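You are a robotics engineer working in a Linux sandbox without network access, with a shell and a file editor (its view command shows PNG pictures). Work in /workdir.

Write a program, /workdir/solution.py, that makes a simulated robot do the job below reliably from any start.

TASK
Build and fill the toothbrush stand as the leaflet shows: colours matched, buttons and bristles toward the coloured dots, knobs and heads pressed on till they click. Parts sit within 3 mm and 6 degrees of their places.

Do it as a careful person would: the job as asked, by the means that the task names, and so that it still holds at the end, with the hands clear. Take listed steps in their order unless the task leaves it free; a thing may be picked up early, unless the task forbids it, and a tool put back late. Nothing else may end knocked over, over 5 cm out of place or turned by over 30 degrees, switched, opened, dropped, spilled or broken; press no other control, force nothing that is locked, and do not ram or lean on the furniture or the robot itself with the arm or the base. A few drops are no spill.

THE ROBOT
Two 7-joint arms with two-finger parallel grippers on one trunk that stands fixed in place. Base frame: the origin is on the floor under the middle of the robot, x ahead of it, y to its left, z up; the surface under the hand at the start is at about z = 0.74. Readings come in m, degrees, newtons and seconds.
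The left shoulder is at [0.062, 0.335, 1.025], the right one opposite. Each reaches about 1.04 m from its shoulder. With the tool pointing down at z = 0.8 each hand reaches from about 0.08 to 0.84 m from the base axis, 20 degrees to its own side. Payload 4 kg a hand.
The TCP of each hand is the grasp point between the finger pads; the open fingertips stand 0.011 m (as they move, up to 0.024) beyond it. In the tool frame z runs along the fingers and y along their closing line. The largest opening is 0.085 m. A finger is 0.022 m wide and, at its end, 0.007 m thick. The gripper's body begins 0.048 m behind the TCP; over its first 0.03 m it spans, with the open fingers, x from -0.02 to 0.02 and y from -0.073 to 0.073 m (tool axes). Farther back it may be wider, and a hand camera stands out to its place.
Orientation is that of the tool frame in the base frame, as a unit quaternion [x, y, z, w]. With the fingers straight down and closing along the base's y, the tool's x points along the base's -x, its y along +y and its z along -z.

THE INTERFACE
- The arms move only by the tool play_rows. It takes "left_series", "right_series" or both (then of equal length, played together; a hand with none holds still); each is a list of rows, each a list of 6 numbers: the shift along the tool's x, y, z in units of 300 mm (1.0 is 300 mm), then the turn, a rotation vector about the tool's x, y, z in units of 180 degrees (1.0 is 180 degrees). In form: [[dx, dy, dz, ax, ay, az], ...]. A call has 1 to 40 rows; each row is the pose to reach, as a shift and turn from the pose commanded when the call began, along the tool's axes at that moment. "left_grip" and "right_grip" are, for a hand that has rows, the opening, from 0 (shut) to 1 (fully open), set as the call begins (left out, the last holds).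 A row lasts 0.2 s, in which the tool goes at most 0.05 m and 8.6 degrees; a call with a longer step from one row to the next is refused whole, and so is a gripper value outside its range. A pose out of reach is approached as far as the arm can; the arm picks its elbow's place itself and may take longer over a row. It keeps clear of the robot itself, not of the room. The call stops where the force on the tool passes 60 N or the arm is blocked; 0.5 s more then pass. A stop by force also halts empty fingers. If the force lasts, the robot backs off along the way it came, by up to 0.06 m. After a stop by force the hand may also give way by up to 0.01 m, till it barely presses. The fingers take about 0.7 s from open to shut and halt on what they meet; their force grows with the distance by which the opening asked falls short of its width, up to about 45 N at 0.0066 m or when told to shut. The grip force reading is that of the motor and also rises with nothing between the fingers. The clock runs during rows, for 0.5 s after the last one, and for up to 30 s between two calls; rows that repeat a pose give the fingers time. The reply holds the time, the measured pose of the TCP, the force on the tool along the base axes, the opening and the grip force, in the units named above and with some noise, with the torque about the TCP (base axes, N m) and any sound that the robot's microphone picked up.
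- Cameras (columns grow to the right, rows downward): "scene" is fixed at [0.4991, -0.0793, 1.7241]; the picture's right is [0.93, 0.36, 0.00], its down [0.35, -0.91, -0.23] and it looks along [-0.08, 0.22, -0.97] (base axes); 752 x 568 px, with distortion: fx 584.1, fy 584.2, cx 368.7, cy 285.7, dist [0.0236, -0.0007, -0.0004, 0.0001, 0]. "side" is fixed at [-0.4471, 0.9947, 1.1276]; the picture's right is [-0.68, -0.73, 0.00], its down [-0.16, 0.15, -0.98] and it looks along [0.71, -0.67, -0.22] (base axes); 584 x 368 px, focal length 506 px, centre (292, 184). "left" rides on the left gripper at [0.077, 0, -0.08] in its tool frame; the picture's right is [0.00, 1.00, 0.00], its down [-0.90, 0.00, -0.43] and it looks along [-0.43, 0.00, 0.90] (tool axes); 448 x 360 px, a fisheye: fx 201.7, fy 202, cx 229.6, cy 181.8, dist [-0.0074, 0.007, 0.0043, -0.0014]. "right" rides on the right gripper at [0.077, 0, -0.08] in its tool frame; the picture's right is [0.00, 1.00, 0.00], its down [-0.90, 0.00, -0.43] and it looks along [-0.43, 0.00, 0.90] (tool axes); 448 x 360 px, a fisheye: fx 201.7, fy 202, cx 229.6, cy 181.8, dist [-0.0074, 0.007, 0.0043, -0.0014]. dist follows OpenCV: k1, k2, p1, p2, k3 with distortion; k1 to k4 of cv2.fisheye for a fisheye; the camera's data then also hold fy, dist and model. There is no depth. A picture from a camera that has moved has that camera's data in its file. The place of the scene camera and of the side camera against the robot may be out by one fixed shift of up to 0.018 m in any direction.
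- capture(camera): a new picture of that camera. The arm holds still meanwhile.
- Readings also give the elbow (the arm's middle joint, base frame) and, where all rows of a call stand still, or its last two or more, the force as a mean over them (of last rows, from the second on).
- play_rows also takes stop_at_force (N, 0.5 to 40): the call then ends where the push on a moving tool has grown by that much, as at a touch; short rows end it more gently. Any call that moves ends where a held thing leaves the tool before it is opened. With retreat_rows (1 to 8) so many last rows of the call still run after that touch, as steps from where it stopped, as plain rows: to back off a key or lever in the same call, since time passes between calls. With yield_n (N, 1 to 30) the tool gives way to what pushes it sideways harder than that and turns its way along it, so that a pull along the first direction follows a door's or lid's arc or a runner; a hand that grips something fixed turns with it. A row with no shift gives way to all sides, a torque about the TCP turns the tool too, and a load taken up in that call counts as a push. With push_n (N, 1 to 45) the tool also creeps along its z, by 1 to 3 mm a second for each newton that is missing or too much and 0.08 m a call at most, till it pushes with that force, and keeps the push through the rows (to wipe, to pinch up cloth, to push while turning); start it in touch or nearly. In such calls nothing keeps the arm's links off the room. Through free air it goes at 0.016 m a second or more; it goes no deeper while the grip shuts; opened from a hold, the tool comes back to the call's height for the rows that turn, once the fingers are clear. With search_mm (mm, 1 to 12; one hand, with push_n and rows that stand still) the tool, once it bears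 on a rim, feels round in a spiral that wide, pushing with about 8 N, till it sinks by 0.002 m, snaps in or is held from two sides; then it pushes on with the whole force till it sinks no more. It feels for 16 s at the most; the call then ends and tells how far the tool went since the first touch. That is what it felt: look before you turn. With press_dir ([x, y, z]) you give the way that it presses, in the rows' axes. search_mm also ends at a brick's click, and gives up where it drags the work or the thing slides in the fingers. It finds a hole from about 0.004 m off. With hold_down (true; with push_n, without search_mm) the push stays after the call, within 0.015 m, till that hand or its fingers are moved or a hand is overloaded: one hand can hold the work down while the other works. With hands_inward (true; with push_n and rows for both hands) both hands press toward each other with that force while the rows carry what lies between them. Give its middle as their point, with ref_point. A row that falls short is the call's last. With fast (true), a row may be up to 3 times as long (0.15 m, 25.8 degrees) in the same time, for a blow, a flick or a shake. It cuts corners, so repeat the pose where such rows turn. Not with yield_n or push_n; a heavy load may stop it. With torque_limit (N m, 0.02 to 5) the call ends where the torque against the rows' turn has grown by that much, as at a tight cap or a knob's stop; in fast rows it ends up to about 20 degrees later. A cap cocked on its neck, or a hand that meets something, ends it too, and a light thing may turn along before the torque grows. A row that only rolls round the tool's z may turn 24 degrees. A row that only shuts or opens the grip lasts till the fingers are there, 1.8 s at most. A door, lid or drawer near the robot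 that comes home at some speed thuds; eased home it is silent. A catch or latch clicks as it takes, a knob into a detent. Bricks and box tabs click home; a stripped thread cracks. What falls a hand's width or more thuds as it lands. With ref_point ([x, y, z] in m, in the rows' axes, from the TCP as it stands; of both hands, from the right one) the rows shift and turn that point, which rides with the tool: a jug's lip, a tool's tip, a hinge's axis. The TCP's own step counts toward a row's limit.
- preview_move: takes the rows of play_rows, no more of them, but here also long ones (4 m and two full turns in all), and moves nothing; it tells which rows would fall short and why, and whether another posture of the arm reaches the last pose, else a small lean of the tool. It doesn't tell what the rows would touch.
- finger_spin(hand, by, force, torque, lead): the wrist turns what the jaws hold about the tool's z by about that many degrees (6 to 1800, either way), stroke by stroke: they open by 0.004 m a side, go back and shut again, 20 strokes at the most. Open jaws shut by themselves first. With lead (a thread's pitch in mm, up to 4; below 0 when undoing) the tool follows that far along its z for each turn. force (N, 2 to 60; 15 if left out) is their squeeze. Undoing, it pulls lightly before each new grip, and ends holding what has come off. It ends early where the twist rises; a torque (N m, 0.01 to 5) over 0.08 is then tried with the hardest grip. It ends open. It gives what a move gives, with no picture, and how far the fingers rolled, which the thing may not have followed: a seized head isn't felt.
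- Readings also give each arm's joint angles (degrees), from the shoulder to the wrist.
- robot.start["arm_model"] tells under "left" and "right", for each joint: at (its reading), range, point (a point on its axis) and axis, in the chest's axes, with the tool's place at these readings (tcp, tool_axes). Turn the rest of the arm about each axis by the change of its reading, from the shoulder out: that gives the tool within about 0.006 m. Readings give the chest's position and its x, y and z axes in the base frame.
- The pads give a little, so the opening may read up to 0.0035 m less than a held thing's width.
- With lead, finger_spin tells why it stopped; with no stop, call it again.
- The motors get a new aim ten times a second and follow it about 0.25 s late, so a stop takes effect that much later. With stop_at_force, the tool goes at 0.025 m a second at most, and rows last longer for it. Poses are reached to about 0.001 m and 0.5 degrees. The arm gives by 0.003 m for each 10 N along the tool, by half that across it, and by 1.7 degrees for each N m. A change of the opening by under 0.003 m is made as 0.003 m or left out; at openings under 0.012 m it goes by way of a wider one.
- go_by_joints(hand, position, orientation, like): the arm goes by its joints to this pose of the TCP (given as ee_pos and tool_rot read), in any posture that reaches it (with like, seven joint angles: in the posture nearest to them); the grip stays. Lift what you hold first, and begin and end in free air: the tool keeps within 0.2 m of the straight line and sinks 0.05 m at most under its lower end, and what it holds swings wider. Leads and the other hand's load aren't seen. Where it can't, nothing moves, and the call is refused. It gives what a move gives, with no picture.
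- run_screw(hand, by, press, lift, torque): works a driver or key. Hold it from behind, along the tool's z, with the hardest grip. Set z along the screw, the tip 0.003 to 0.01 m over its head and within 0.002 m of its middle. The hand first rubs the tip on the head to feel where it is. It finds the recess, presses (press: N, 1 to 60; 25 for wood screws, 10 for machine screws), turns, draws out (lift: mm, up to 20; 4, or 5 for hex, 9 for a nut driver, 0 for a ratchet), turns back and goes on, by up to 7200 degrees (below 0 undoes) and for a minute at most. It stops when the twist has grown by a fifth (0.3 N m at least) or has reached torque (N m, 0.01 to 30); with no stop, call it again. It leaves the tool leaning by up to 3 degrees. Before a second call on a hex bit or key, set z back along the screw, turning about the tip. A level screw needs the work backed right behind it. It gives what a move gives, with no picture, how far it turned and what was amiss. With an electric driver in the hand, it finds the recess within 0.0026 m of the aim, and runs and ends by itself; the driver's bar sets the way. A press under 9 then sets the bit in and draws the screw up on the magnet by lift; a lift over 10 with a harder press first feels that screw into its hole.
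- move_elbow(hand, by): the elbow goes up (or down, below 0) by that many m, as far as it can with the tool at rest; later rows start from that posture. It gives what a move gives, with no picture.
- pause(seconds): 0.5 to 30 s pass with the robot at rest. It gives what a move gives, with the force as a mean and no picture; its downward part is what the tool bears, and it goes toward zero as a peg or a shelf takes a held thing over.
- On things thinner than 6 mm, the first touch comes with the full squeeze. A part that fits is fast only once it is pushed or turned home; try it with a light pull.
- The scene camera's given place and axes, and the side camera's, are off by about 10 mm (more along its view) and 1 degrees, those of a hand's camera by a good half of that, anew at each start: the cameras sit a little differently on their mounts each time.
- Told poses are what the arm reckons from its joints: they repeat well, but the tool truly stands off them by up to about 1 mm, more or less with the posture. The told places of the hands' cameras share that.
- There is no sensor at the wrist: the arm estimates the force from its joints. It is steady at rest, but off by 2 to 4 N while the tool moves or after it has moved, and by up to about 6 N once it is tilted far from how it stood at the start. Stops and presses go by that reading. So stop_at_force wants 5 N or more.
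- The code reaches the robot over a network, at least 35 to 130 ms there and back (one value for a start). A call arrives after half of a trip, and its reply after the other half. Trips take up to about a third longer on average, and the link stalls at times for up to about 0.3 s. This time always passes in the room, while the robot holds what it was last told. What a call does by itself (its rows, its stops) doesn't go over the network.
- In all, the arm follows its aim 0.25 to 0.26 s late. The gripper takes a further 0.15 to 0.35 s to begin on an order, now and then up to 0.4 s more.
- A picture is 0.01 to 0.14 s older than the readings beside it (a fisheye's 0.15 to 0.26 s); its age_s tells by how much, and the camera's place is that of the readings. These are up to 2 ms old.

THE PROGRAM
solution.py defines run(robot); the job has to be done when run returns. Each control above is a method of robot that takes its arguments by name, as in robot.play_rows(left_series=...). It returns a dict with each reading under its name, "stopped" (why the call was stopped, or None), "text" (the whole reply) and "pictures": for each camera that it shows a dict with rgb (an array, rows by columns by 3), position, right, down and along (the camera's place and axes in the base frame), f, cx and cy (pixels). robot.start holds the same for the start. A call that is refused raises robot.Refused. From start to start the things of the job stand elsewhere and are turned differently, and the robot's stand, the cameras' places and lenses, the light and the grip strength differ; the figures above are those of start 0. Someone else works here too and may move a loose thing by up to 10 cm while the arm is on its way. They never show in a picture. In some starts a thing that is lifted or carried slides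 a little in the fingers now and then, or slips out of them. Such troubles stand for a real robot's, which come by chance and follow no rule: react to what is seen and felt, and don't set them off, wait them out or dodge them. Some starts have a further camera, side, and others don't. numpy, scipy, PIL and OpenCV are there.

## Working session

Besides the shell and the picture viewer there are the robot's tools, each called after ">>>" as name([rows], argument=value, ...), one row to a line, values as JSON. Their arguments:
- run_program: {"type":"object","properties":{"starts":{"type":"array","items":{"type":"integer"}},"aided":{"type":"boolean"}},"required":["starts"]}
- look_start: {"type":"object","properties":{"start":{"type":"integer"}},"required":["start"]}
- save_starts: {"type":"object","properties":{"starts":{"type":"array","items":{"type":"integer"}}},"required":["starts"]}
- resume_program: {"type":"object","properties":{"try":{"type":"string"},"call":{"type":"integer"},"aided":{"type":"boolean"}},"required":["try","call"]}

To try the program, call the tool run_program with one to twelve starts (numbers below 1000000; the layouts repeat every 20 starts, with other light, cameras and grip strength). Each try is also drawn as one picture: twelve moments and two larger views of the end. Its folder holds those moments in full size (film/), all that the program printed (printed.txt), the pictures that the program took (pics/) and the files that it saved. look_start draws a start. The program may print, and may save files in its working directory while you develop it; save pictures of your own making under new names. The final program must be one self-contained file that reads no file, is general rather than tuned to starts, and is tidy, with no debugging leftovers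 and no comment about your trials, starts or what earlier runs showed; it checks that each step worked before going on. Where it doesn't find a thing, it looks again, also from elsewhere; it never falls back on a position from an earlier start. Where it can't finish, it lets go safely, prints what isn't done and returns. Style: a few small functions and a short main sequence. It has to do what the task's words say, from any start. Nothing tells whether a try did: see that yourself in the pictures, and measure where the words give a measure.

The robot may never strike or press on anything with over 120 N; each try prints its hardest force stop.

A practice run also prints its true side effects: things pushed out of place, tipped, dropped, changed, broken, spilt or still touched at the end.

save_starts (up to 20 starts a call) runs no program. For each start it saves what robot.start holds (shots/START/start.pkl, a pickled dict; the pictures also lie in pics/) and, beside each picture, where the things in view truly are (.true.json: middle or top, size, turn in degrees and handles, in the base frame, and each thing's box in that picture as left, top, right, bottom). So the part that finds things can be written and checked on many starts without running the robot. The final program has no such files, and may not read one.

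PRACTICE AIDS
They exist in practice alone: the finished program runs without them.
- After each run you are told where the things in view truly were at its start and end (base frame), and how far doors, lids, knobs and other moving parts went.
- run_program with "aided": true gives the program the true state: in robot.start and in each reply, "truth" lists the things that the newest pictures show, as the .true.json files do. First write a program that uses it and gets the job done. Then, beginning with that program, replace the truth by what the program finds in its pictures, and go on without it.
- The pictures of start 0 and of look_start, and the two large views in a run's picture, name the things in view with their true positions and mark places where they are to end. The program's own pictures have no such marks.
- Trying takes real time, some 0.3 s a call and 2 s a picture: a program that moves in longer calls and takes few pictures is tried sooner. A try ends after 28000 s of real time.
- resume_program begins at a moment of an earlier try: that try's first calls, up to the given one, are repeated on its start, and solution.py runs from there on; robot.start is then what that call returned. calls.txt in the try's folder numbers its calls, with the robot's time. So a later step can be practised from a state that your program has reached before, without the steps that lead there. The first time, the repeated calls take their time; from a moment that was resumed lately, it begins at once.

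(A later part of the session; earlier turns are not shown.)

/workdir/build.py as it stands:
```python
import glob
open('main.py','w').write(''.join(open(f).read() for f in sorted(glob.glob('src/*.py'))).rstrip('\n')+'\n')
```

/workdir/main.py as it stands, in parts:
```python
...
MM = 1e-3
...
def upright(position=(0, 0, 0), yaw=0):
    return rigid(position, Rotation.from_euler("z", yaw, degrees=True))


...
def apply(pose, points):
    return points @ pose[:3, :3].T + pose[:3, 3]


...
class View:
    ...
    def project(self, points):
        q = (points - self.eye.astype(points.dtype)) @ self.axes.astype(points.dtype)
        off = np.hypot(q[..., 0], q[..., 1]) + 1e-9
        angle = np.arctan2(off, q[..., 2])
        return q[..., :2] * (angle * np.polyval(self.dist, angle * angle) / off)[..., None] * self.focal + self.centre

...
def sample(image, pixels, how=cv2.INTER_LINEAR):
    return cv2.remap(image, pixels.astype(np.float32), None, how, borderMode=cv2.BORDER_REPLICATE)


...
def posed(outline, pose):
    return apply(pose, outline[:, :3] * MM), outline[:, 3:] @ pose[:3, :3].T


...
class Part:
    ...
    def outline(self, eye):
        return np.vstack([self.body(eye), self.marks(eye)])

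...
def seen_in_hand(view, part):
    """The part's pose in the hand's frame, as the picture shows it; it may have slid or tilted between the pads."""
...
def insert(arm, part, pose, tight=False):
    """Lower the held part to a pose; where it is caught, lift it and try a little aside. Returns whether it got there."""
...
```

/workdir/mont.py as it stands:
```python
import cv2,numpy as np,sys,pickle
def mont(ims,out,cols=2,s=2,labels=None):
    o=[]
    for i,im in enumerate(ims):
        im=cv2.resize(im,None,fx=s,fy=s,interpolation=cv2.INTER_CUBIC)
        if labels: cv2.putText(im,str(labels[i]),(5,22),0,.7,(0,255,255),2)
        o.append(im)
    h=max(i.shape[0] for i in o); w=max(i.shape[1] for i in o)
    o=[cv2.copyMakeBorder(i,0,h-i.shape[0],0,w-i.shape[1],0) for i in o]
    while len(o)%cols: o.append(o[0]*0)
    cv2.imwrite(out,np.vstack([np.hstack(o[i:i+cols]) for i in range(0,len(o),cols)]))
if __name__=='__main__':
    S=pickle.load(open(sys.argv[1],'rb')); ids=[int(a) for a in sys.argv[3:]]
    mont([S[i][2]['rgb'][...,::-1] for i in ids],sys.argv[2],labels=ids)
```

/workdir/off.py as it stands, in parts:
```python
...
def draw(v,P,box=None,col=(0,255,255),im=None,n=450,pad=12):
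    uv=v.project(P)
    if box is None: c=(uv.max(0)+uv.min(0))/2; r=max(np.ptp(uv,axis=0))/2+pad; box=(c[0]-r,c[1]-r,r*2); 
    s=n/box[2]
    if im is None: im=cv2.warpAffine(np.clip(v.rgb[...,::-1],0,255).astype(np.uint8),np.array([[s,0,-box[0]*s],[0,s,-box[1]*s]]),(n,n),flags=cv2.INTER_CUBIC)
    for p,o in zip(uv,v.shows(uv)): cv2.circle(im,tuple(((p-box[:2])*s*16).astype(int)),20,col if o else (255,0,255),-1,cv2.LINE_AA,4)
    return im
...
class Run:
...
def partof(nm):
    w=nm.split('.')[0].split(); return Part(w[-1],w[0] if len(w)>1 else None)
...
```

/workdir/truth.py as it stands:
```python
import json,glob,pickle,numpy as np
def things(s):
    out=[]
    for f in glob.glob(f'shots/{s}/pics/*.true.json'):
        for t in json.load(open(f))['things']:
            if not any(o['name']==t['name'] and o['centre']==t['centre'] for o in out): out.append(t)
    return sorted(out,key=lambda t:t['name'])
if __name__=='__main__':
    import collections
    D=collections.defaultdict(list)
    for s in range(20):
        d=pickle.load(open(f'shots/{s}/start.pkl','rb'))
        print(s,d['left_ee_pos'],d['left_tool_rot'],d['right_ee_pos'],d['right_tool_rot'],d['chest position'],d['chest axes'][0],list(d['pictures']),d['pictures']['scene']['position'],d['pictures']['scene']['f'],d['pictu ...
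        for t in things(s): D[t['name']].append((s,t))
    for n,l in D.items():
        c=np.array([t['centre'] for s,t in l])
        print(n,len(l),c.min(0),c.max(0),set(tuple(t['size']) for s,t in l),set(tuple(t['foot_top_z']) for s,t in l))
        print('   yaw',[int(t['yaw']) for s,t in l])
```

>>> run_program(starts=[100,101,102,103,104,105,107,109,113,115], aided=true)

```text
start 100: the program ran to its end; ended at 967 s after 610 calls; force stops 0; side effects: none; picture: runs/040_start100/film.png
truly, at the start (base frame, m): square post middle [0.405, -0.059, 0.796], turned -90.0 degrees; square post middle [0.405, -0.121, 0.796], turned -90.0 degrees; brush rail middle [0.301, 0.118, 0.745], turned -85.0 degrees; blue drip cup middle [0.549, 0.169, 0.751], turned 57.0 degrees; blue toothbrush handle middle [0.5, 0.413, 0.824], turned -78.0 degrees; green drip cup middle [0.572, 0.322, 0.751], turned -92.0 degrees; green toothbrush handle middle [0.5, 0.529, 0.824], turned -115.0 degrees; red drip cup middle [0.274, 0.52, 0.751], turned -83.0 degrees; red toothbrush handle middle [0.5, 0.355, 0.824], turned -60.0 degrees; purple drip cup middle [0.354, 0.447, 0.751], turned 120.0 degrees; purple toothbrush handle middle [0.5, 0.471, 0.824], turned -98.0 degrees; rinsing beaker middle [0.289, 0.356, 0.776], turned 15.0 degrees; mint toothpaste middle [0.564, 0.04, 0.795], turned -20.0 degrees; sand timer middle [0.289, -0.158, 0.78], turned 139.0 degrees; post knob middle [0.567, -0.126, 0.75], turned -75.0 degrees; post knob middle [0.293, -0.093, 0.75], turned 110.0 degrees
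truly, at the end (base frame, m): square post middle [0.454, 0.278, 0.8], turned -90.0 degrees; square post middle [0.454, 0.022, 0.8], turned 180.0 degrees; brush rail middle [0.454, 0.15, 0.835], turned -90.0 degrees; blue drip cup middle [0.454, 0.228, 0.759], turned 57.0 degrees; blue toothbrush handle middle [0.454, 0.227, 0.831], turned -90.0 degrees; green drip cup middle [0.454, 0.176, 0.759], turned -137.0 degrees; green toothbrush handle middle [0.454, 0.175, 0.831], turned -90.0 degrees; red drip cup middle [0.454, 0.125, 0.759], turned -82.0 degrees; red toothbrush handle middle [0.453, 0.125, 0.831], turned -90.0 degrees; purple drip cup middle [0.454, 0.072, 0.759], turned 150.0 degrees; purple toothbrush handle middle [0.455, 0.073, 0.831], turned -90.0 degrees; rinsing beaker middle [0.388, 0.235, 0.784], turned -180.0 degrees; mint toothpaste middle [0.387, 0.151, 0.803], turned -90.0 degrees; sand timer middle [0.387, 0.07, 0.788], turned 125.0 degrees; post knob middle [0.454, 0.022, 0.851], turned -72.0 degrees; post knob middle [0.454, 0.278, 0.851], turned 110.0 degrees
cpu 55 clock 967 placed 20

start 101: the program ran to its end; ended at 1067 s after 635 calls; force stops 0; side effects: none; picture: runs/040_start101/film.png
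truly, at the start (base frame, m): square post middle [0.455, -0.259, 0.796], turned -90.0 degrees; square post middle [0.455, -0.321, 0.796], turned -90.0 degrees; brush rail middle [0.317, -0.118, 0.745], turned -78.0 degrees; blue drip cup middle [0.427, 0.289, 0.751], turned -17.0 degrees; blue toothbrush handle middle [0.55, 0.213, 0.824], turned -78.0 degrees; green drip cup middle [0.332, 0.108, 0.751], turned -94.0 degrees; green toothbrush handle middle [0.55, 0.329, 0.824], turned -115.0 degrees; red drip cup middle [0.709, 0.215, 0.751], turned -106.0 degrees; red toothbrush handle middle [0.55, 0.155, 0.824], turned -60.0 degrees; purple drip cup middle [0.28, 0.263, 0.751], turned 3.0 degrees; purple toothbrush handle middle [0.55, 0.271, 0.824], turned -98.0 degrees; rinsing beaker middle [0.645, 0.026, 0.776], turned 64.0 degrees; mint toothpaste middle [0.433, -0.381, 0.795], turned -49.0 degrees; sand timer middle [0.64, -0.15, 0.78], turned -82.0 degrees; post knob middle [0.525, -0.45, 0.75], turned -173.0 degrees; post knob middle [0.283, -0.317, 0.75], turned 129.0 degrees
truly, at the end (base frame, m): square post middle [0.504, 0.078, 0.8], turned -90.0 degrees; square post middle [0.504, -0.178, 0.8], turned -90.0 degrees; brush rail middle [0.504, -0.05, 0.835], turned -90.0 degrees; blue drip cup middle [0.504, 0.029, 0.759], turned -18.0 degrees; blue toothbrush handle middle [0.504, 0.03, 0.831], turned -90.0 degrees; green drip cup middle [0.504, -0.024, 0.759], turned -94.0 degrees; green toothbrush handle middle [0.504, -0.024, 0.831], turned -90.0 degrees; red drip cup middle [0.504, -0.075, 0.759], turned -106.0 degrees; red toothbrush handle middle [0.505, -0.075, 0.831], turned -90.0 degrees; purple drip cup middle [0.505, -0.128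, 0.759], turned 110.0 degrees; purple toothbrush handle middle [0.506, -0.128, 0.831], turned -90.0 degrees; rinsing beaker middle [0.437, 0.035, 0.784], turned -11.0 degrees; mint toothpaste middle [0.437, -0.049, 0.803], turned -89.0 degrees; sand timer middle [0.437, -0.13, 0.788], turned -36.0 degrees; post knob middle [0.504, -0.178, 0.851], turned -175.0 degrees; post knob middle [0.504, 0.078, 0.851], turned 132.0 degrees
cpu 58 clock 1067 placed 20 | knob@295:it is not between the

start 102: the program ran to its end; ended at 974 s after 635 calls; force stops 0; side effects: none; picture: runs/040_start102/film.png
truly, at the start (base frame, m): square post middle [0.405, -0.159, 0.796], turned -90.0 degrees; square post middle [0.405, -0.221, 0.796], turned -90.0 degrees; brush rail middle [0.261, 0.049, 0.745], turned -79.0 degrees; blue drip cup middle [0.425, 0.481, 0.751], turned -10.0 degrees; blue toothbrush handle middle [0.5, 0.313, 0.824], turned -78.0 degrees; green drip cup middle [0.42, 0.364, 0.751], turned -179.0 degrees; green toothbrush handle middle [0.5, 0.429, 0.824], turned -115.0 degrees; red drip cup middle [0.231, 0.372, 0.751], turned 56.0 degrees; red toothbrush handle middle [0.5, 0.255, 0.824], turned -60.0 degrees; purple drip cup middle [0.402, 0.263, 0.751], turned 34.0 degrees; purple toothbrush handle middle [0.5, 0.371, 0.824], turned -98.0 degrees; rinsing beaker middle [0.581, 0.296, 0.776], turned 55.0 degrees; mint toothpaste middle [0.581, -0.093, 0.795], turned -81.0 degrees; sand timer middle [0.458, -0.263, 0.78], turned 136.0 degrees; post knob middle [0.276, -0.179, 0.75], turned 24.0 degrees; post knob middle [0.553, -0.003, 0.75], turned 11.0 degrees
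truly, at the end (base frame, m): square post middle [0.454, 0.178, 0.8], turned -180.0 degrees; square post middle [0.454, -0.078, 0.8], turned -180.0 degrees; brush rail middle [0.454, 0.05, 0.835], turned -90.0 degrees; blue drip cup middle [0.454, 0.127, 0.759], turned -41.0 degrees; blue toothbrush handle middle [0.454, 0.127, 0.831], turned -90.0 degrees; green drip cup middle [0.454, 0.076, 0.759], turned 135.0 degrees; green toothbrush handle middle [0.454, 0.077, 0.831], turned -87.0 degrees; red drip cup middle [0.454, 0.024, 0.759], turned 57.0 degrees; red toothbrush handle middle [0.454, 0.023, 0.831], turned -90.0 degrees; purple drip cup middle [0.454, -0.027, 0.759], turned 20.0 degrees; purple toothbrush handle middle [0.454, -0.027, 0.831], turned -90.0 degrees; rinsing beaker middle [0.387, 0.135, 0.784], turned 39.0 degrees; mint toothpaste middle [0.387, 0.049, 0.803], turned -90.0 degrees; sand timer middle [0.387, -0.029, 0.788], turned -149.0 degrees; post knob middle [0.454, -0.078, 0.851], turned 17.0 degrees; post knob middle [0.454, 0.178, 0.851], turned 12.0 degrees
cpu 60 clock 974 placed 20 | post@213:it is not between the | blue head@514:slid

start 103: the program ran to its end; ended at 963 s after 588 calls; force stops 0; side effects: none; picture: runs/040_start103/film.png
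truly, at the start (base frame, m): square post middle [0.405, -0.159, 0.796], turned -90.0 degrees; square post middle [0.405, -0.221, 0.796], turned -90.0 degrees; brush rail middle [0.287, 0.044, 0.745], turned -89.0 degrees; blue drip cup middle [0.296, 0.443, 0.751], turned 79.0 degrees; blue toothbrush handle middle [0.5, 0.313, 0.824], turned -78.0 degrees; green drip cup middle [0.546, 0.133, 0.751], turned 154.0 degrees; green toothbrush handle middle [0.5, 0.429, 0.824], turned -115.0 degrees; red drip cup middle [0.404, 0.357, 0.751], turned 127.0 degrees; red toothbrush handle middle [0.5, 0.255, 0.824], turned -60.0 degrees; purple drip cup middle [0.581, 0.377, 0.751], turned 58.0 degrees; purple toothbrush handle middle [0.5, 0.371, 0.824], turned -98.0 degrees; rinsing beaker middle [0.246, 0.249, 0.776], turned -166.0 degrees; mint toothpaste middle [0.594, -0.308, 0.795], turned 125.0 degrees; sand timer middle [0.642, -0.198, 0.78], turned -15.0 degrees; post knob middle [0.418, -0.36, 0.75], turned 111.0 degrees; post knob middle [0.351, -0.285, 0.75], turned -131.0 degrees
truly, at the end (base frame, m): square post middle [0.453, 0.178, 0.8], turned -90.0 degrees; square post middle [0.454, -0.078, 0.8], turned -180.0 degrees; brush rail middle [0.454, 0.05, 0.835], turned -90.0 degrees; blue drip cup middle [0.454, 0.129, 0.759], turned 94.0 degrees; blue toothbrush handle middle [0.455, 0.129, 0.831], turned -90.0 degrees; green drip cup middle [0.454, 0.075, 0.759], turned 154.0 degrees; green toothbrush handle middle [0.454, 0.075, 0.831], turned -89.0 degrees; red drip cup middle [0.453, 0.025, 0.759], turned 128.0 degrees; red toothbrush handle middle [0.453, 0.025, 0.831], turned -90.0 degrees; purple drip cup middle [0.454, -0.027, 0.759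], turned 104.0 degrees; purple toothbrush handle middle [0.454, -0.026, 0.831], turned -90.0 degrees; rinsing beaker middle [0.387, 0.135, 0.784], turned 37.0 degrees; mint toothpaste middle [0.387, 0.05, 0.803], turned -88.0 degrees; sand timer middle [0.388, -0.03, 0.788], turned 45.0 degrees; post knob middle [0.454, -0.078, 0.851], turned 110.0 degrees; post knob middle [0.453, 0.178, 0.851], turned 170.0 degrees
cpu 57 clock 962 placed 20 | purple cup@173:2pecks | post@199:3pecks

start 104: the program ran to its end; ended at 989 s after 632 calls; force stops 0; side effects: none; picture: runs/040_start104/film.png
truly, at the start (base frame, m): square post middle [0.405, -0.209, 0.796], turned -90.0 degrees; square post middle [0.405, -0.271, 0.796], turned -90.0 degrees; brush rail middle [0.275, -0.075, 0.745], turned 84.0 degrees; blue drip cup middle [0.58, 0.267, 0.751], turned -39.0 degrees; blue toothbrush handle middle [0.5, 0.263, 0.824], turned -78.0 degrees; green drip cup middle [0.408, 0.319, 0.751], turned 22.0 degrees; green toothbrush handle middle [0.5, 0.379, 0.824], turned -115.0 degrees; red drip cup middle [0.269, 0.382, 0.751], turned 128.0 degrees; red toothbrush handle middle [0.5, 0.205, 0.824], turned -60.0 degrees; purple drip cup middle [0.326, 0.281, 0.751], turned -142.0 degrees; purple toothbrush handle middle [0.5, 0.321, 0.824], turned -98.0 degrees; rinsing beaker middle [0.698, 0.284, 0.776], turned -103.0 degrees; mint toothpaste middle [0.393, -0.356, 0.795], turned -32.0 degrees; sand timer middle [0.261, -0.308, 0.78], turned -116.0 degrees; post knob middle [0.541, -0.139, 0.75], turned 144.0 degrees; post knob middle [0.581, -0.353, 0.75], turned -134.0 degrees
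truly, at the end (base frame, m): square post middle [0.454, 0.128, 0.8], turned 180.0 degrees; square post middle [0.454, -0.128, 0.8], turned 180.0 degrees; brush rail middle [0.454, 0.0, 0.835], turned 90.0 degrees; blue drip cup middle [0.454, 0.079, 0.759], turned -114.0 degrees; blue toothbrush handle middle [0.454, 0.079, 0.831], turned -90.0 degrees; green drip cup middle [0.454, 0.026, 0.759], turned 66.0 degrees; green toothbrush handle middle [0.455, 0.026, 0.831], turned -90.0 degrees; red drip cup middle [0.454, -0.025, 0.759], turned 129.0 degrees; red toothbrush handle middle [0.454, -0.025, 0.831], turned -90.0 degrees; purple drip cup middle [0.454, -0.077, 0.759], turned 173.0 degrees; purple toothbrush handle middle [0.454, -0.077, 0.831], turned -89.0 degrees; rinsing beaker middle [0.387, 0.085, 0.784], turned -119.0 degrees; mint toothpaste middle [0.387, 0.0, 0.803], turned -90.0 degrees; sand timer middle [0.387, -0.079, 0.788], turned 34.0 degrees; post knob middle [0.454, 0.128, 0.851], turned 83.0 degrees; post knob middle [0.454, -0.128, 0.851], turned -130.0 degrees
cpu 60 clock 988 placed 20 | green cup@124:it is not between the

start 105: the program ran to its end; ended at 976 s after 608 calls; force stops 0; side effects: none; picture: runs/040_start105/film.png
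truly, at the start (base frame, m): square post middle [0.405, -0.259, 0.796], turned -90.0 degrees; square post middle [0.405, -0.321, 0.796], turned -90.0 degrees; brush rail middle [0.292, -0.009, 0.745], turned -84.0 degrees; blue drip cup middle [0.262, 0.18, 0.751], turned -125.0 degrees; blue toothbrush handle middle [0.5, 0.213, 0.824], turned -78.0 degrees; green drip cup middle [0.593, 0.265, 0.751], turned -147.0 degrees; green toothbrush handle middle [0.5, 0.329, 0.824], turned -115.0 degrees; red drip cup middle [0.33, 0.256, 0.751], turned 80.0 degrees; red toothbrush handle middle [0.5, 0.155, 0.824], turned -60.0 degrees; purple drip cup middle [0.53, 0.423, 0.751], turned -177.0 degrees; purple toothbrush handle middle [0.5, 0.271, 0.824], turned -98.0 degrees; rinsing beaker middle [0.366, 0.372, 0.776], turned -70.0 degrees; mint toothpaste middle [0.601, -0.426, 0.795], turned -60.0 degrees; sand timer middle [0.338, -0.361, 0.78], turned -82.0 degrees; post knob middle [0.56, -0.251, 0.75], turned -64.0 degrees; post knob middle [0.26, -0.278, 0.75], turned -74.0 degrees
truly, at the end (base frame, m): square post middle [0.454, 0.078, 0.8], turned 90.0 degrees; square post middle [0.453, -0.178, 0.8], turned -90.0 degrees; brush rail middle [0.453, -0.05, 0.835], turned -90.0 degrees; blue drip cup middle [0.453, 0.029, 0.759], turned -125.0 degrees; blue toothbrush handle middle [0.453, 0.03, 0.831], turned -90.0 degrees; green drip cup middle [0.453, -0.024, 0.759], turned -161.0 degrees; green toothbrush handle middle [0.453, -0.023, 0.831], turned -90.0 degrees; red drip cup middle [0.454, -0.076, 0.759], turned 80.0 degrees; red toothbrush handle middle [0.454, -0.076, 0.831], turned -91.0 degrees; purple drip cup middle [0.453, -0.127, 0.759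], turned -177.0 degrees; purple toothbrush handle middle [0.453, -0.126, 0.831], turned -91.0 degrees; rinsing beaker middle [0.387, 0.035, 0.784], turned 65.0 degrees; mint toothpaste middle [0.386, -0.049, 0.803], turned -91.0 degrees; sand timer middle [0.386, -0.13, 0.788], turned 127.0 degrees; post knob middle [0.454, 0.078, 0.851], turned -64.0 degrees; post knob middle [0.453, -0.178, 0.851], turned -74.0 degrees
cpu 57 clock 976 placed 20 | post@228:4pecks

start 107: the program ran to its end; ended at 1021 s after 637 calls; force stops 0; side effects: none; picture: runs/040_start107/film.png
truly, at the start (base frame, m): square post middle [0.505, -0.109, 0.796], turned -90.0 degrees; square post middle [0.505, -0.171, 0.796], turned -90.0 degrees; brush rail middle [0.352, 0.088, 0.745], turned -85.0 degrees; blue drip cup middle [0.772, 0.398, 0.751], turned 141.0 degrees; blue toothbrush handle middle [0.6, 0.363, 0.824], turned -78.0 degrees; green drip cup middle [0.513, 0.518, 0.751], turned 34.0 degrees; green toothbrush handle middle [0.6, 0.479, 0.824], turned -115.0 degrees; red drip cup middle [0.533, 0.421, 0.751], turned -6.0 degrees; red toothbrush handle middle [0.6, 0.305, 0.824], turned -60.0 degrees; purple drip cup middle [0.458, 0.339, 0.751], turned 91.0 degrees; purple toothbrush handle middle [0.6, 0.421, 0.824], turned -98.0 degrees; rinsing beaker middle [0.407, 0.466, 0.776], turned -144.0 degrees; mint toothpaste middle [0.423, -0.238, 0.795], turned 39.0 degrees; sand timer middle [0.427, -0.162, 0.78], turned 62.0 degrees; post knob middle [0.34, -0.134, 0.75], turned 23.0 degrees; post knob middle [0.425, -0.097, 0.75], turned 89.0 degrees
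truly, at the end (base frame, m): square post middle [0.553, 0.228, 0.8], turned -180.0 degrees; square post middle [0.554, -0.028, 0.8], turned -90.0 degrees; brush rail middle [0.554, 0.101, 0.835], turned -90.0 degrees; blue drip cup middle [0.553, 0.179, 0.759], turned 66.0 degrees; blue toothbrush handle middle [0.554, 0.179, 0.831], turned -91.0 degrees; green drip cup middle [0.554, 0.126, 0.759], turned 4.0 degrees; green toothbrush handle middle [0.555, 0.126, 0.831], turned -90.0 degrees; red drip cup middle [0.554, 0.075, 0.759], turned 8.0 degrees; red toothbrush handle middle [0.554, 0.075, 0.831], turned -90.0 degrees; purple drip cup middle [0.554, 0.023, 0.759], turned 91.0 degrees; purple toothbrush handle middle [0.554, 0.024, 0.831], turned -90.0 degrees; rinsing beaker middle [0.487, 0.185, 0.784], turned -55.0 degrees; mint toothpaste middle [0.488, 0.1, 0.803], turned -90.0 degrees; sand timer middle [0.487, 0.02, 0.788], turned 137.0 degrees; post knob middle [0.554, -0.028, 0.851], turned 22.0 degrees; post knob middle [0.553, 0.228, 0.851], turned 89.0 degrees
cpu 59 clock 1021 placed 20 [423 -237 739]/0 [423 -238 742]/0 [423 -237 741]/0 | beaker@581:slid

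start 109: the program ran to its end; ended at 1120 s after 649 calls; force stops 0; side effects: none; picture: runs/040_start109/film.png
truly, at the start (base frame, m): square post middle [0.455, -0.209, 0.796], turned -90.0 degrees; square post middle [0.455, -0.271, 0.796], turned -90.0 degrees; brush rail middle [0.334, 0.055, 0.745], turned -95.0 degrees; blue drip cup middle [0.362, 0.316, 0.751], turned 98.0 degrees; blue toothbrush handle middle [0.55, 0.263, 0.824], turned -78.0 degrees; green drip cup middle [0.418, 0.231, 0.751], turned 14.0 degrees; green toothbrush handle middle [0.55, 0.379, 0.824], turned -115.0 degrees; red drip cup middle [0.472, 0.355, 0.751], turned 50.0 degrees; red toothbrush handle middle [0.55, 0.205, 0.824], turned -60.0 degrees; purple drip cup middle [0.707, 0.283, 0.751], turned 115.0 degrees; purple toothbrush handle middle [0.55, 0.321, 0.824], turned -98.0 degrees; rinsing beaker middle [0.604, 0.45, 0.776], turned 37.0 degrees; mint toothpaste middle [0.709, -0.302, 0.795], turned -109.0 degrees; sand timer middle [0.597, -0.096, 0.78], turned -60.0 degrees; post knob middle [0.398, -0.323, 0.75], turned -139.0 degrees; post knob middle [0.496, -0.18, 0.75], turned 26.0 degrees
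truly, at the end (base frame, m): square post middle [0.504, 0.128, 0.8], turned -90.0 degrees; square post middle [0.504, -0.128, 0.8], turned 90.0 degrees; brush rail middle [0.504, 0.0, 0.835], turned -90.0 degrees; blue drip cup middle [0.505, 0.078, 0.759], turned 143.0 degrees; blue toothbrush handle middle [0.505, 0.078, 0.831], turned -90.0 degrees; green drip cup middle [0.504, 0.025, 0.759], turned 14.0 degrees; green toothbrush handle middle [0.504, 0.025, 0.831], turned -90.0 degrees; red drip cup middle [0.504, -0.027, 0.759], turned 35.0 degrees; red toothbrush handle middle [0.504, -0.026, 0.831], turned -90.0 degrees; purple drip cup middle [0.504, -0.079, 0.759], turned 86.0 degrees; purple toothbrush handle middle [0.504, -0.08, 0.831], turned -90.0 degrees; rinsing beaker middle [0.437, 0.085, 0.784], turned 52.0 degrees; mint toothpaste middle [0.438, 0.001, 0.803], turned -88.0 degrees; sand timer middle [0.436, -0.08, 0.788], turned -44.0 degrees; post knob middle [0.504, -0.128, 0.851], turned -139.0 degrees; post knob middle [0.504, 0.128, 0.851], turned 41.0 degrees
cpu 85 clock 1120 placed 20 | post@209:7pecks | timer@302:setdown nopush | red head@321:setdown

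start 113: the program ran to its end; ended at 2717 s after 1482 calls; force stops 0; side effects: none; picture: runs/040_start113/film.png
truly, at the start (base frame, m): square post middle [0.405, -0.159, 0.796], turned -90.0 degrees; square post middle [0.405, -0.221, 0.796], turned -90.0 degrees; brush rail middle [0.243, 0.007, 0.745], turned -85.0 degrees; blue drip cup middle [0.653, 0.237, 0.751], turned -101.0 degrees; blue toothbrush handle middle [0.5, 0.313, 0.824], turned -78.0 degrees; green drip cup middle [0.38, 0.318, 0.751], turned 120.0 degrees; green toothbrush handle middle [0.5, 0.429, 0.824], turned -115.0 degrees; red drip cup middle [0.374, 0.417, 0.751], turned -133.0 degrees; red toothbrush handle middle [0.5, 0.255, 0.824], turned -60.0 degrees; purple drip cup middle [0.247, 0.426, 0.751], turned -45.0 degrees; purple toothbrush handle middle [0.5, 0.371, 0.824], turned -98.0 degrees; rinsing beaker middle [0.56, 0.533, 0.776], turned 51.0 degrees; mint toothpaste middle [0.463, -0.343, 0.795], turned -3.0 degrees; sand timer middle [0.485, -0.397, 0.78], turned -173.0 degrees; post knob middle [0.57, -0.274, 0.75], turned -125.0 degrees; post knob middle [0.539, 0.088, 0.75], turned 10.0 degrees
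truly, at the end (base frame, m): square post middle [0.454, 0.178, 0.8], turned -180.0 degrees; square post middle [0.454, -0.078, 0.8], turned -90.0 degrees; brush rail middle [0.454, 0.05, 0.835], turned -90.0 degrees; blue drip cup middle [0.453, 0.128, 0.759], turned 34.0 degrees; blue toothbrush handle middle [0.454, 0.128, 0.831], turned -90.0 degrees; green drip cup middle [0.454, 0.076, 0.759], turned 60.0 degrees; green toothbrush handle middle [0.454, 0.076, 0.831], turned -87.0 degrees; red drip cup middle [0.454, 0.025, 0.759], turned -122.0 degrees; red toothbrush handle middle [0.454, 0.025, 0.831], turned -90.0 degrees; purple drip cup middle [0.454, -0.028, 0.759], turned -15.0 degrees; purple toothbrush handle middle [0.454, -0.028, 0.831], turned -91.0 degrees; rinsing beaker middle [0.387, 0.135, 0.784], turned 53.0 degrees; mint toothpaste middle [0.408, 0.036, 0.802], turned -94.0 degrees; sand timer middle [0.387, -0.029, 0.788], turned 97.0 degrees; post knob middle [0.454, -0.078, 0.851], turned -126.0 degrees; post knob middle [0.454, 0.178, 0.851], turned 10.0 degrees
cpu 383 clock 2717 placed 19 [271 -142 769]/90 [404 -158 746]/0 [405 -157 744]/0 | tube@646:slid it is not between the the fingers missed it push None [377 55 747]/90 [402 38 763]/0 None [393 47 765]/90 [394 47 768]/90 [396 50 757]/90 nopush [409 52 756]/0 [392 47 771]/90 nopush [408 50 756]/0 [394 47 768]/90 nopush None [400 51 753]/90 nopush None [377 56 748]/90 [393 47 771]/90 nopush None [400 51 751]/90 nopush None [392 45 775]/90 [402 39 764]/0 None [393 48 767]/90 [394 46 768]/90 [399 50 753]/90 nopush None [396 49 757]/90 nopush [394 47 768]/90 [392 47 772]/90 nopush None [377 57 750]/90 [396 46 763]/90 the fingers missed it nopush [448 188 751]/0 None [399 43 770]/0 [442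 188 758]/0 None [404 38 756]/0 [397 51 752]/90 [394 45 767]/90 None it is not

start 115: the program ran to its end; ended at 1030 s after 633 calls; force stops 0; side effects: none; picture: runs/040_start115/film.png
truly, at the start (base frame, m): square post middle [0.505, -0.259, 0.796], turned -90.0 degrees; square post middle [0.505, -0.321, 0.796], turned -90.0 degrees; brush rail middle [0.365, -0.103, 0.745], turned -87.0 degrees; blue drip cup middle [0.485, 0.407, 0.751], turned -115.0 degrees; blue toothbrush handle middle [0.6, 0.213, 0.824], turned -78.0 degrees; green drip cup middle [0.732, 0.202, 0.751], turned 134.0 degrees; green toothbrush handle middle [0.6, 0.329, 0.824], turned -115.0 degrees; red drip cup middle [0.511, 0.215, 0.751], turned -122.0 degrees; red toothbrush handle middle [0.6, 0.155, 0.824], turned -60.0 degrees; purple drip cup middle [0.461, 0.327, 0.751], turned -26.0 degrees; purple toothbrush handle middle [0.6, 0.271, 0.824], turned -98.0 degrees; rinsing beaker middle [0.366, 0.147, 0.776], turned -108.0 degrees; mint toothpaste middle [0.72, -0.43, 0.795], turned 124.0 degrees; sand timer middle [0.518, -0.393, 0.78], turned 61.0 degrees; post knob middle [0.459, -0.402, 0.75], turned 93.0 degrees; post knob middle [0.444, -0.245, 0.75], turned 173.0 degrees
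truly, at the end (base frame, m): square post middle [0.554, 0.078, 0.8], turned 0.0 degrees; square post middle [0.554, -0.178, 0.8], turned 180.0 degrees; brush rail middle [0.554, -0.05, 0.835], turned -90.0 degrees; blue drip cup middle [0.554, 0.029, 0.759], turned -114.0 degrees; blue toothbrush handle middle [0.554, 0.03, 0.831], turned -90.0 degrees; green drip cup middle [0.554, -0.024, 0.759], turned 104.0 degrees; green toothbrush handle middle [0.555, -0.025, 0.831], turned -90.0 degrees; red drip cup middle [0.554, -0.076, 0.759], turned -121.0 degrees; red toothbrush handle middle [0.554, -0.077, 0.831], turned -90.0 degrees; purple drip cup middle [0.554, -0.127, 0.759], turned 3.0 degrees; purple toothbrush handle middle [0.555, -0.126, 0.831], turned -90.0 degrees; rinsing beaker middle [0.487, 0.035, 0.784], turned -108.0 degrees; mint toothpaste middle [0.487, -0.049, 0.803], turned -89.0 degrees; sand timer middle [0.486, -0.129, 0.788], turned 0.0 degrees; post knob middle [0.554, -0.178, 0.851], turned 108.0 degrees; post knob middle [0.554, 0.078, 0.851], turned 96.0 degrees
cpu 57 clock 1030 placed 20 | post@212:9pecks
```

```bash
cd /workdir; ./lg 040_start113 636 690 | grep -v "fit standing\|go_b" | cut -c1-190 | head -60
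```

```text
 636 1088 r play {'right_grip': 0.624} [ 462.7 -340.6 900.5] F [-1.8 0.2 -0.7] w53.5 g0 q3467 [ 23. 108. 57. -56.] 
 638 1093 r play {'stop_at_force': 7} [ 462.4 -340.5 839.3] F [-0.7 -0.3 0.5] w53.5 g0 q3467 [ 20. 112. 48. -49.] 
 638 1093 gap 0.0
 640 1094 view 111 right
 640 1094 fit take tube.outline [111] sup 0.82 d [0.1 0.3 0.1] [-0. 0. -0.9] -> [ 462.7 -342.2 741.1] 86.5
 641 1096 r play {'right_grip': 0.353} [ 462.6 -340.6 840.4] F [-1. -0.1 0.9] w34.0 g20 q3467 [ 20. 112. 48. -49.] 
 646 1111 view 112 right
 646 1111 fit seen_in_hand tube.outline [112] sup 0.53 d [-0.4 -0.1 -0.6] [ 0. -0.5 0. ] -> [387.9 50.5 801.7] -0.4
 646 1111 fit seen_in_hand tube.outline [112] sup 0.48 d [-0.8 -0.5 -0.5] [ 0.1 -0.3 0. ] -> [388. 49.9 801.6] -0.4
 646 1111 inhand [-0.2 0.3 5.3] [-0.1 -2.4 0. ]
 646 1111 fit follow_base marks.<lambda> [112] sup 0.74 d [0.3 0.1 0. ] [-0. -0. 0.3] -> [417.7 50.4 758.6] -0.0
 648 1114 r play {'stop_at_force': 7} [387.2 50.2 857.8] F [-0.6 0.5 0.2] w34.0 g19 q3467 [-32. 100. 48. 91.] ['stopped in row 9 (right hand): TOUCH']
 648 1114 gap 8.9
 649 1116 r play {'right_grip': 0.624} [387.2 50.1 857.7] F [-0.4 0.4 -0.6] w53.1 g0 q3467 [-32. 100. 48. 91.] 
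 652 1119 view 113 right
 652 1119 fit follow_base marks.<lambda> [113] sup 0.69 d [-0.7 -0.2 -0. ] [ 0. -0. -0.1] -> [417.1 50.2 758.6] -0.1
 652 1119 fit inspect tube.outline [113] sup 0.56 d [0.4 1.4 0. ] [ 0. 0. -4.6] -> [387.6 51.8 748.6] -4.7
 652 1119 plan tube left grip [ -5. -16.] key 0 -16 turn 0 tilt 0 > False
 657 1130 l play {'left_grip': 0.624} [ 389.6 51.9 1012.7] F [ 1.1 0.8 -0.8] w52.8 g0 q3467 [-34. 102. 57. 121.] 
 659 1131 view 114 left
 659 1131 plan tube left grip [ 19. -16.] key 0 -16 turn 0 tilt 0 > False
 661 1135 l play {'left_grip': 0.624} [ 390.7 48.2 1013.6] F [ 1. 0.1 -0.6] w52.8 g0 q3467 [-29. 97. 66. 94.] 
 663 1136 view 115 left
 663 1136 plan tube left grip [ 4. -16.] key 0 -16 turn 0 tilt 0 > False
 665 1139 l play {'left_grip': 0.624} [ 388. 52.8 1012.8] F [ 0.2 0. -1.2] w52.8 g0 q3467 [-32. 101. 60. 110.] 
 667 1144 l play {'stop_at_force': 7} [388.1 52.4 929.5] F [ 0.8 0.1 -0.9] w52.8 g0 q3467 [-29. 110. 47. 100.] 
 668 1148 l play {'stop_at_force': 7} [387.6 53. 846.7] F [ 0. 0.5 -1. ] w52.8 g0 q3467 [-22. 117. 35. 87.] 
 668 1148 gap -0.2
 670 1149 view 116 left
 670 1149 fit take tube.outline [116] sup 0.33 d [-0.7 0.7 0. ] [-0. 0. -0.1] -> [385.3 53.2 748.7] 4.3
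 670 1149 TROUBLE in take it is not between the fingers
 670 1149 PRINT tube: it is not between the fingers
 671 1151 l play {'left_grip': 0.762} [387.7 53. 846.7] F [-0.1 0.4 -0.9] w64.7 g0 q3467 [-22. 117. 35. 86.] 
 673 1155 plan tube right grip [ 4. -16.] key 0 -16 turn 0 tilt 0 > False
 677 1161 r play {'right_grip': 0.624} [ 388.3 53. 1013.2] F [-0.6 0.4 0. ] w53.1 g0 q3467 [-32. 88. 66. 109.] 
 679 1163 view 117 right
 679 1163 plan tube right grip [ -5. -16.] key 0 -16 turn 0 tilt 0 > False
 681 1166 r play {'right_grip': 0.624} [ 389.4 50.2 1013.4] F [-0.2 0.5 0.7] w53.1 g0 q3467 [-30. 86. 68. 100.] 
 683 1171 r play {'stop_at_force': 7} [388.9 50.9 929.5] F [0. 1.1 1.2] w53.1 g0 q3467 [-27. 95. 56. 93.] 
 684 1175 r play {'stop_at_force': 7} [389.6 50.8 846.2] F [-0.7 -0.3 1.2] w53.1 g0 q3467 [-23. 100. 45. 85.] 
 684 1175 gap -0.7
 686 1176 view 118 right
 686 1176 fit take tube.outline [118] sup 0.51 d [ 2.9 -0.7 -0. ] [-0. -0. -0.2] -> [390.2 50.3 748.6] -5.0
 687 1178 r play {'right_grip': 0.353} [389.7 50.8 846.6] F [-0.6 -0.5 1. ] w30.0 g0 q3467 [-23. 101. 45. 85.] 
 687 1178 TROUBLE in take the fingers missed it
 687 1178 PRINT tube: the fingers missed it
 688 1179 r play {'right_grip': 0.624} [389.7 50.8 846.6] F [-0.5 -0.1 0.8] w53.1 g0 q3467 [-23. 101. 45. 85.] 
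 690 1185 plan tube left grip [ -5. -16.] key 0 -16 turn 0 tilt 0 > False
```

```bash
cd /workdir; ./lg 040_start115 178 216 | grep -v "fit standing\|go_b" | cut -c1-170 | head -60
```

```text
 181 313 r play {'right_grip': 0.4} [ 504.5 -256.7 900.1] F [1.3 1.6 1.2] w34.0 g0 q3467 [-0. 97. 56. 71.] 
 183 314 view 40 right
 183 314 plan post right grip [-89. -8.] key -90 -8 turn 90 tilt 0 > False
 185 317 r play {'right_grip': 0.4} [ 504.5 -256.7 900.2] F [1. 1.8 1.9] w34.0 g0 q3467 [-1. 97. 56. 71.] 
 187 322 r play {'stop_at_force': 7} [ 504.2 -256.8 820. ] F [0.3 1.6 1.9] w34.0 g0 q3467 [ -0. 102. 44. 69.] 
 187 322 gap -0.7
 189 323 view 41 right
 189 323 fit take post.outline [41] sup 0.78 d [ 0.1 0.7 -0. ] [-0. 0. -0.6] -> [ 505.1 -257.4 744.7] 0.8
 190 324 r play {'right_grip': 0.0} [ 504.4 -256.7 820.5] F [0.2 1.7 2. ] w22.0 g41 q3467 [ -0. 102. 44. 69.] 
 194 332 view 42 right
 194 332 fit seen_in_hand post.outline [42] sup 0.88 d [-0.4 -0. -0.1] [ 0. -0.3 -0. ] -> [553.5 78.7 800.9] 90.1
 194 332 fit seen_in_hand post.outline [42] sup 0.84 d [-1. -0. 0.3] [ 0. -0.1 -0. ] -> [553.8 78.7 800.5] 90.1
 194 332 inhand [-0.4 -0. -0. ] [ 0. -0.3 -0. ]
 194 332 fit follow_base marks.<lambda> [42] sup 0.96 d [ 0.7 -0.1 -0.1] [ 0. -0. 0.1] -> [517.7 -49.4 758.9] 0.0
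 194 332 fit seen_goal marks.<lambda> [42] sup 0.75 d [ 1. 0.1 -0. ] [-0. 0. -0.] -> [554.7 78.7 748.9] 0.0
 196 335 r play {'stop_at_force': 7} [552.7 78.4 834.7] F [0.4 0.5 1.5] w22.0 g41 q3467 [-21. 66. 60. 124.] ['stopped in row 6 (right hand): TOUCH']
 196 335 gap 14.0
 198 337 r play {'stop_at_force': 7} [553.5 79.2 835.2] F [ 0.8 -0.2 1.5] w22.0 g41 q3467 [-21. 65. 60. 124.] ['stopped in row 5 (right hand): TOUCH']
 198 337 gap 14.5
 200 339 r play {'stop_at_force': 7} [552.7 78.4 834.5] F [2.2 1.2 1.9] w22.0 g41 q3467 [-21. 66. 60. 124.] ['stopped in row 5 (right hand): TOUCH']
 200 339 gap 13.8
 202 342 r play {'stop_at_force': 7} [553.2 77.5 834.3] F [0.2 1.2 2.2] w22.0 g41 q3467 [-21. 65. 60. 124.] ['stopped in row 5 (right hand): TOUCH']
 202 342 gap 13.6
 204 344 r play {'stop_at_force': 7} [554. 78.9 835.1] F [-1.8 0.6 2.7] w22.0 g41 q3467 [-21. 64. 60. 124.] ['stopped in row 4 (right hand): TOUCH']
 204 344 gap 14.4
 206 346 r play {'stop_at_force': 7} [555.3 78.4 836.5] F [0.3 1.4 1.7] w22.0 g41 q3467 [-21. 66. 59. 124.] ['stopped in row 5 (right hand): TOUCH']
 206 346 gap 15.8
 208 349 r play {'stop_at_force': 7} [554. 78.7 834.9] F [0.7 1. 2.5] w22.0 g41 q3467 [-21. 64. 61. 124.] ['stopped in row 6 (right hand): TOUCH']
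 208 349 gap 14.2
 210 351 r play {'stop_at_force': 7} [551.9 80.6 836.4] F [0.2 0.7 3.1] w22.0 g41 q3467 [-21. 66. 59. 123.] ['stopped in row 4 (right hand): TOUCH']
 210 351 gap 15.7
 212 354 r play {'stop_at_force': 7} [552.4 78.2 824.6] F [0.4 1. 2.5] w22.0 g41 q3467 [-21. 66. 59. 123.] ['stopped in row 8 (right hand): TOUCH']
 212 354 gap 3.9
 213 355 r play {'right_grip': 0.4} [551.8 78.3 824.4] F [-0.1 1.1 1.7] w33.6 g0 q3467 [-21. 66. 59. 123.] 
 216 358 view 43 right
 216 358 fit follow_base marks.<lambda> [43] sup 0.99 d [-0.1 0.1 -0.1] [ 0. -0. 0.] -> [517.6 -49.3 758.8] 0.0
 216 358 fit inspect post.outline [43] sup 0.69 d [-0.3 1.2 -0. ] [-0. -0. 0.5] -> [553.5 78.5 748.9] 90.5
 216 358 ===== post [ 505.1 -320.2 744.7][88.4 0. -0. ]
 216 358 plan post right grip [-92. -0.] key -180 0 turn 0 tilt 0 > False
```

```bash
cd /workdir; cat > t75.py <<'EOF'
"""in-hand fits: t75.py kind runs..."""
from off import *
import sys,glob
ims=[];lab=[]
for d in sorted(sum((glob.glob('runs/'+a) for a in sys.argv[2:]),[])):
    r=Run(d[5:])
    for nm,ids,g,p,s,who in r.d['ev']:
        if who=='inhand' and sys.argv[1] in nm:
            v=r.v(ids[0]); part=partof(nm); part.hold=inv(v.hand)@g
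            o=lambda p:posed(part.outline(apply(inv(p),v.eye)/MM),p)[0]
            uv=v.project(np.vstack([o(g),o(p)])); c=(uv.max(0)+uv.min(0))/2; rad=np.ptp(uv,axis=0).max()/2+10; box=(c[0]-rad,c[1]-rad,2*rad)
            im=draw(v,o(g),box,n=360); im=draw(v,o(p),box,col=(255,0,255),im=im,n=360); ims.append(im); lab.append(d[-3:]+' %.1f'%((inv(v.hand)@p-part.hold)[2,3]*1e3))
mont(ims[:12],'v/a.png',cols=4,s=1,labels=lab[:12])
EOF
python t75.py tube '040_start*'; grep -h "fit seen_in_hand tube" runs/040*/log.txt | awk '{print $1,$8}' | tr '\n' ';'
```

```text
603 0.69;603 0.73;628 0.63;628 0.70;628 0.73;628 0.75;581 0.68;581 0.71;625 0.56;625 0.66;601 0.71;601 0.77;630 0.69;630 0.71;642 0.75;642 0.75;646 0.53;646 0.48;626 0.80;626 0.77;
```

View /workdir/v/a.png

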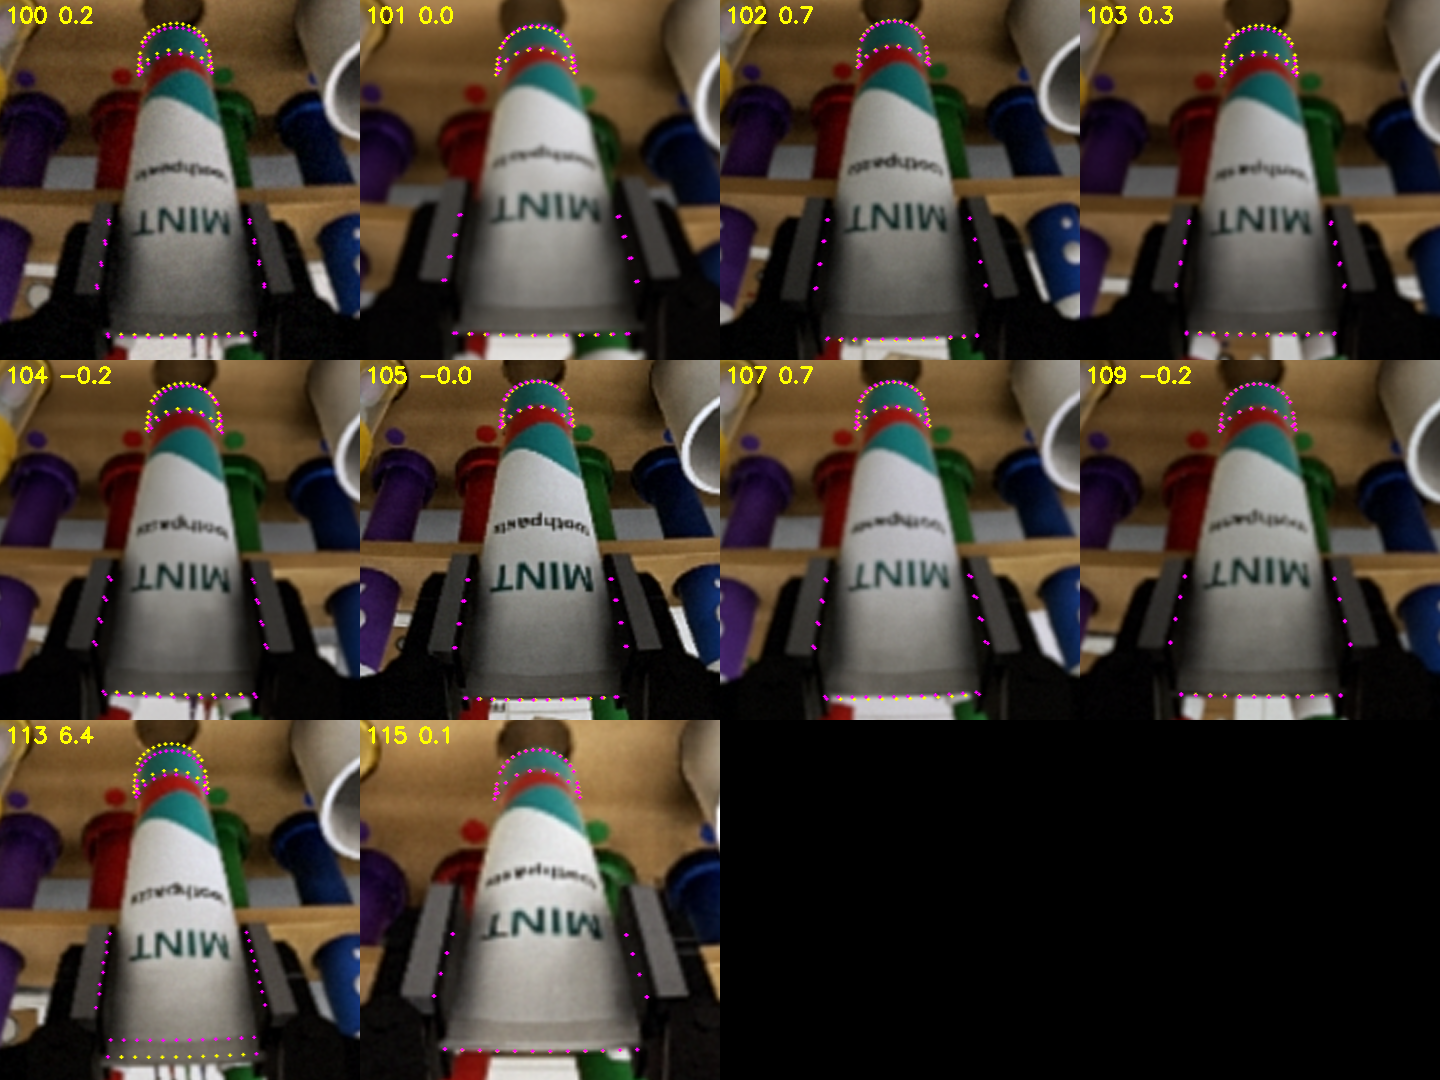

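```bash
cd /workdir; cat > t76.py <<'EOF'
"""redo in-hand fits: t76.py kind runs..."""
from off import *
import sys,glob
F=main.fit_pose
def fp(views,outline,start,spread,pivot):
    p,s=F(views,outline,start,spread,pivot); L.append((p,s)); return p,s
main.fit_pose=fp
for d in sorted(sum((glob.glob('runs/'+a) for a in sys.argv[2:]),[])):
    try: r=Run(d[5:])
    except Exception: continue
    for nm,ids,g,p,s,who in r.d['ev']:
        if who=='inhand' and sys.argv[1] in nm:
            v=r.v(ids[0]); part=partof(nm); part.hold=inv(v.hand)@g; L=[]
            h=seen_in_hand(v,part); piv=upright([0,0,part.kind.depth*MM])
            def f(h):
                e=inv(piv)@h@inv(part.hold)@piv; return '%.1f,%.1f/%.1f'%(e[0,3]*1e3,e[2,3]*1e3,Rotation.from_matrix(e[:3,:3]).as_rotvec(degrees=True)[1])
            print(d[5:8],d[-3:],ids[0],'was',f(inv(v.hand)@p),'now',f(h),'|',' '.join('%s:%.2f'%(f(inv(v.hand)@q),s) for q,s in L[:5]))
EOF
python t76.py tube '040_start11*'; python - <<'EOF'
import sys; sys.path.insert(0,'/workdir')
from off import *
for run in ('040_start103','040_start109','040_start115','040_start104'):
    r=Run(run); nm,ids,g,p,s,who=[e for e in r.d['ev'] if e[5]=='inhand' and 'tube' in e[0]][0]; v=r.v(ids[0])
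    side=np.sign(apply(inv(p),v.eye)[0]); hs=np.arange(98,118,1.)
    P=np.array([[(side*1.4,y,h) for y in range(-12,13,2)] for h in hs])*MM
    print(sample(v.rgb[...,1],v.project(apply(p,P))).mean(1).round().astype(int))
print(hs.astype(int))
EOF
```

```text
040 113 112 was -0.2,5.3/-2.4 now -0.2,5.3/-2.4 | -0.6,-0.5/-0.5:0.53 -1.0,-0.2/-0.3:0.48 1.8,-4.1/-1.8:0.67 -0.2,5.3/-2.4:0.65 2.3,3.0/-3.9:0.58
040 115 102 was -0.0,0.1/-0.1 now -0.0,0.1/-0.1 | -0.0,0.1/-0.1:0.80 -0.3,0.4/0.1:0.77 -0.3,0.4/0.1:0.77 -3.4,3.2/1.3:0.81 2.9,14.0/-4.2:0.56
[ 89  87  86  83  82  80  78  77  76  76  71  64  63  63  62  63  76 106 119 121]
[102 101  99  97  95  92  90  88  87  86  78  70  72  73  74  70  82 142 153 155]
[151 150 149 149 147 147 146 146 147 148 143 128 126 128 129 136 150 139  75 106]
[ 99  96  95  94  93  90  87  85  85  84  74  68  69  70  72  73  88 144 159 164]
[ 98  99 100 101 102 103 104 105 106 107 108 109 110 111 112 113 114 115 116 117]
```

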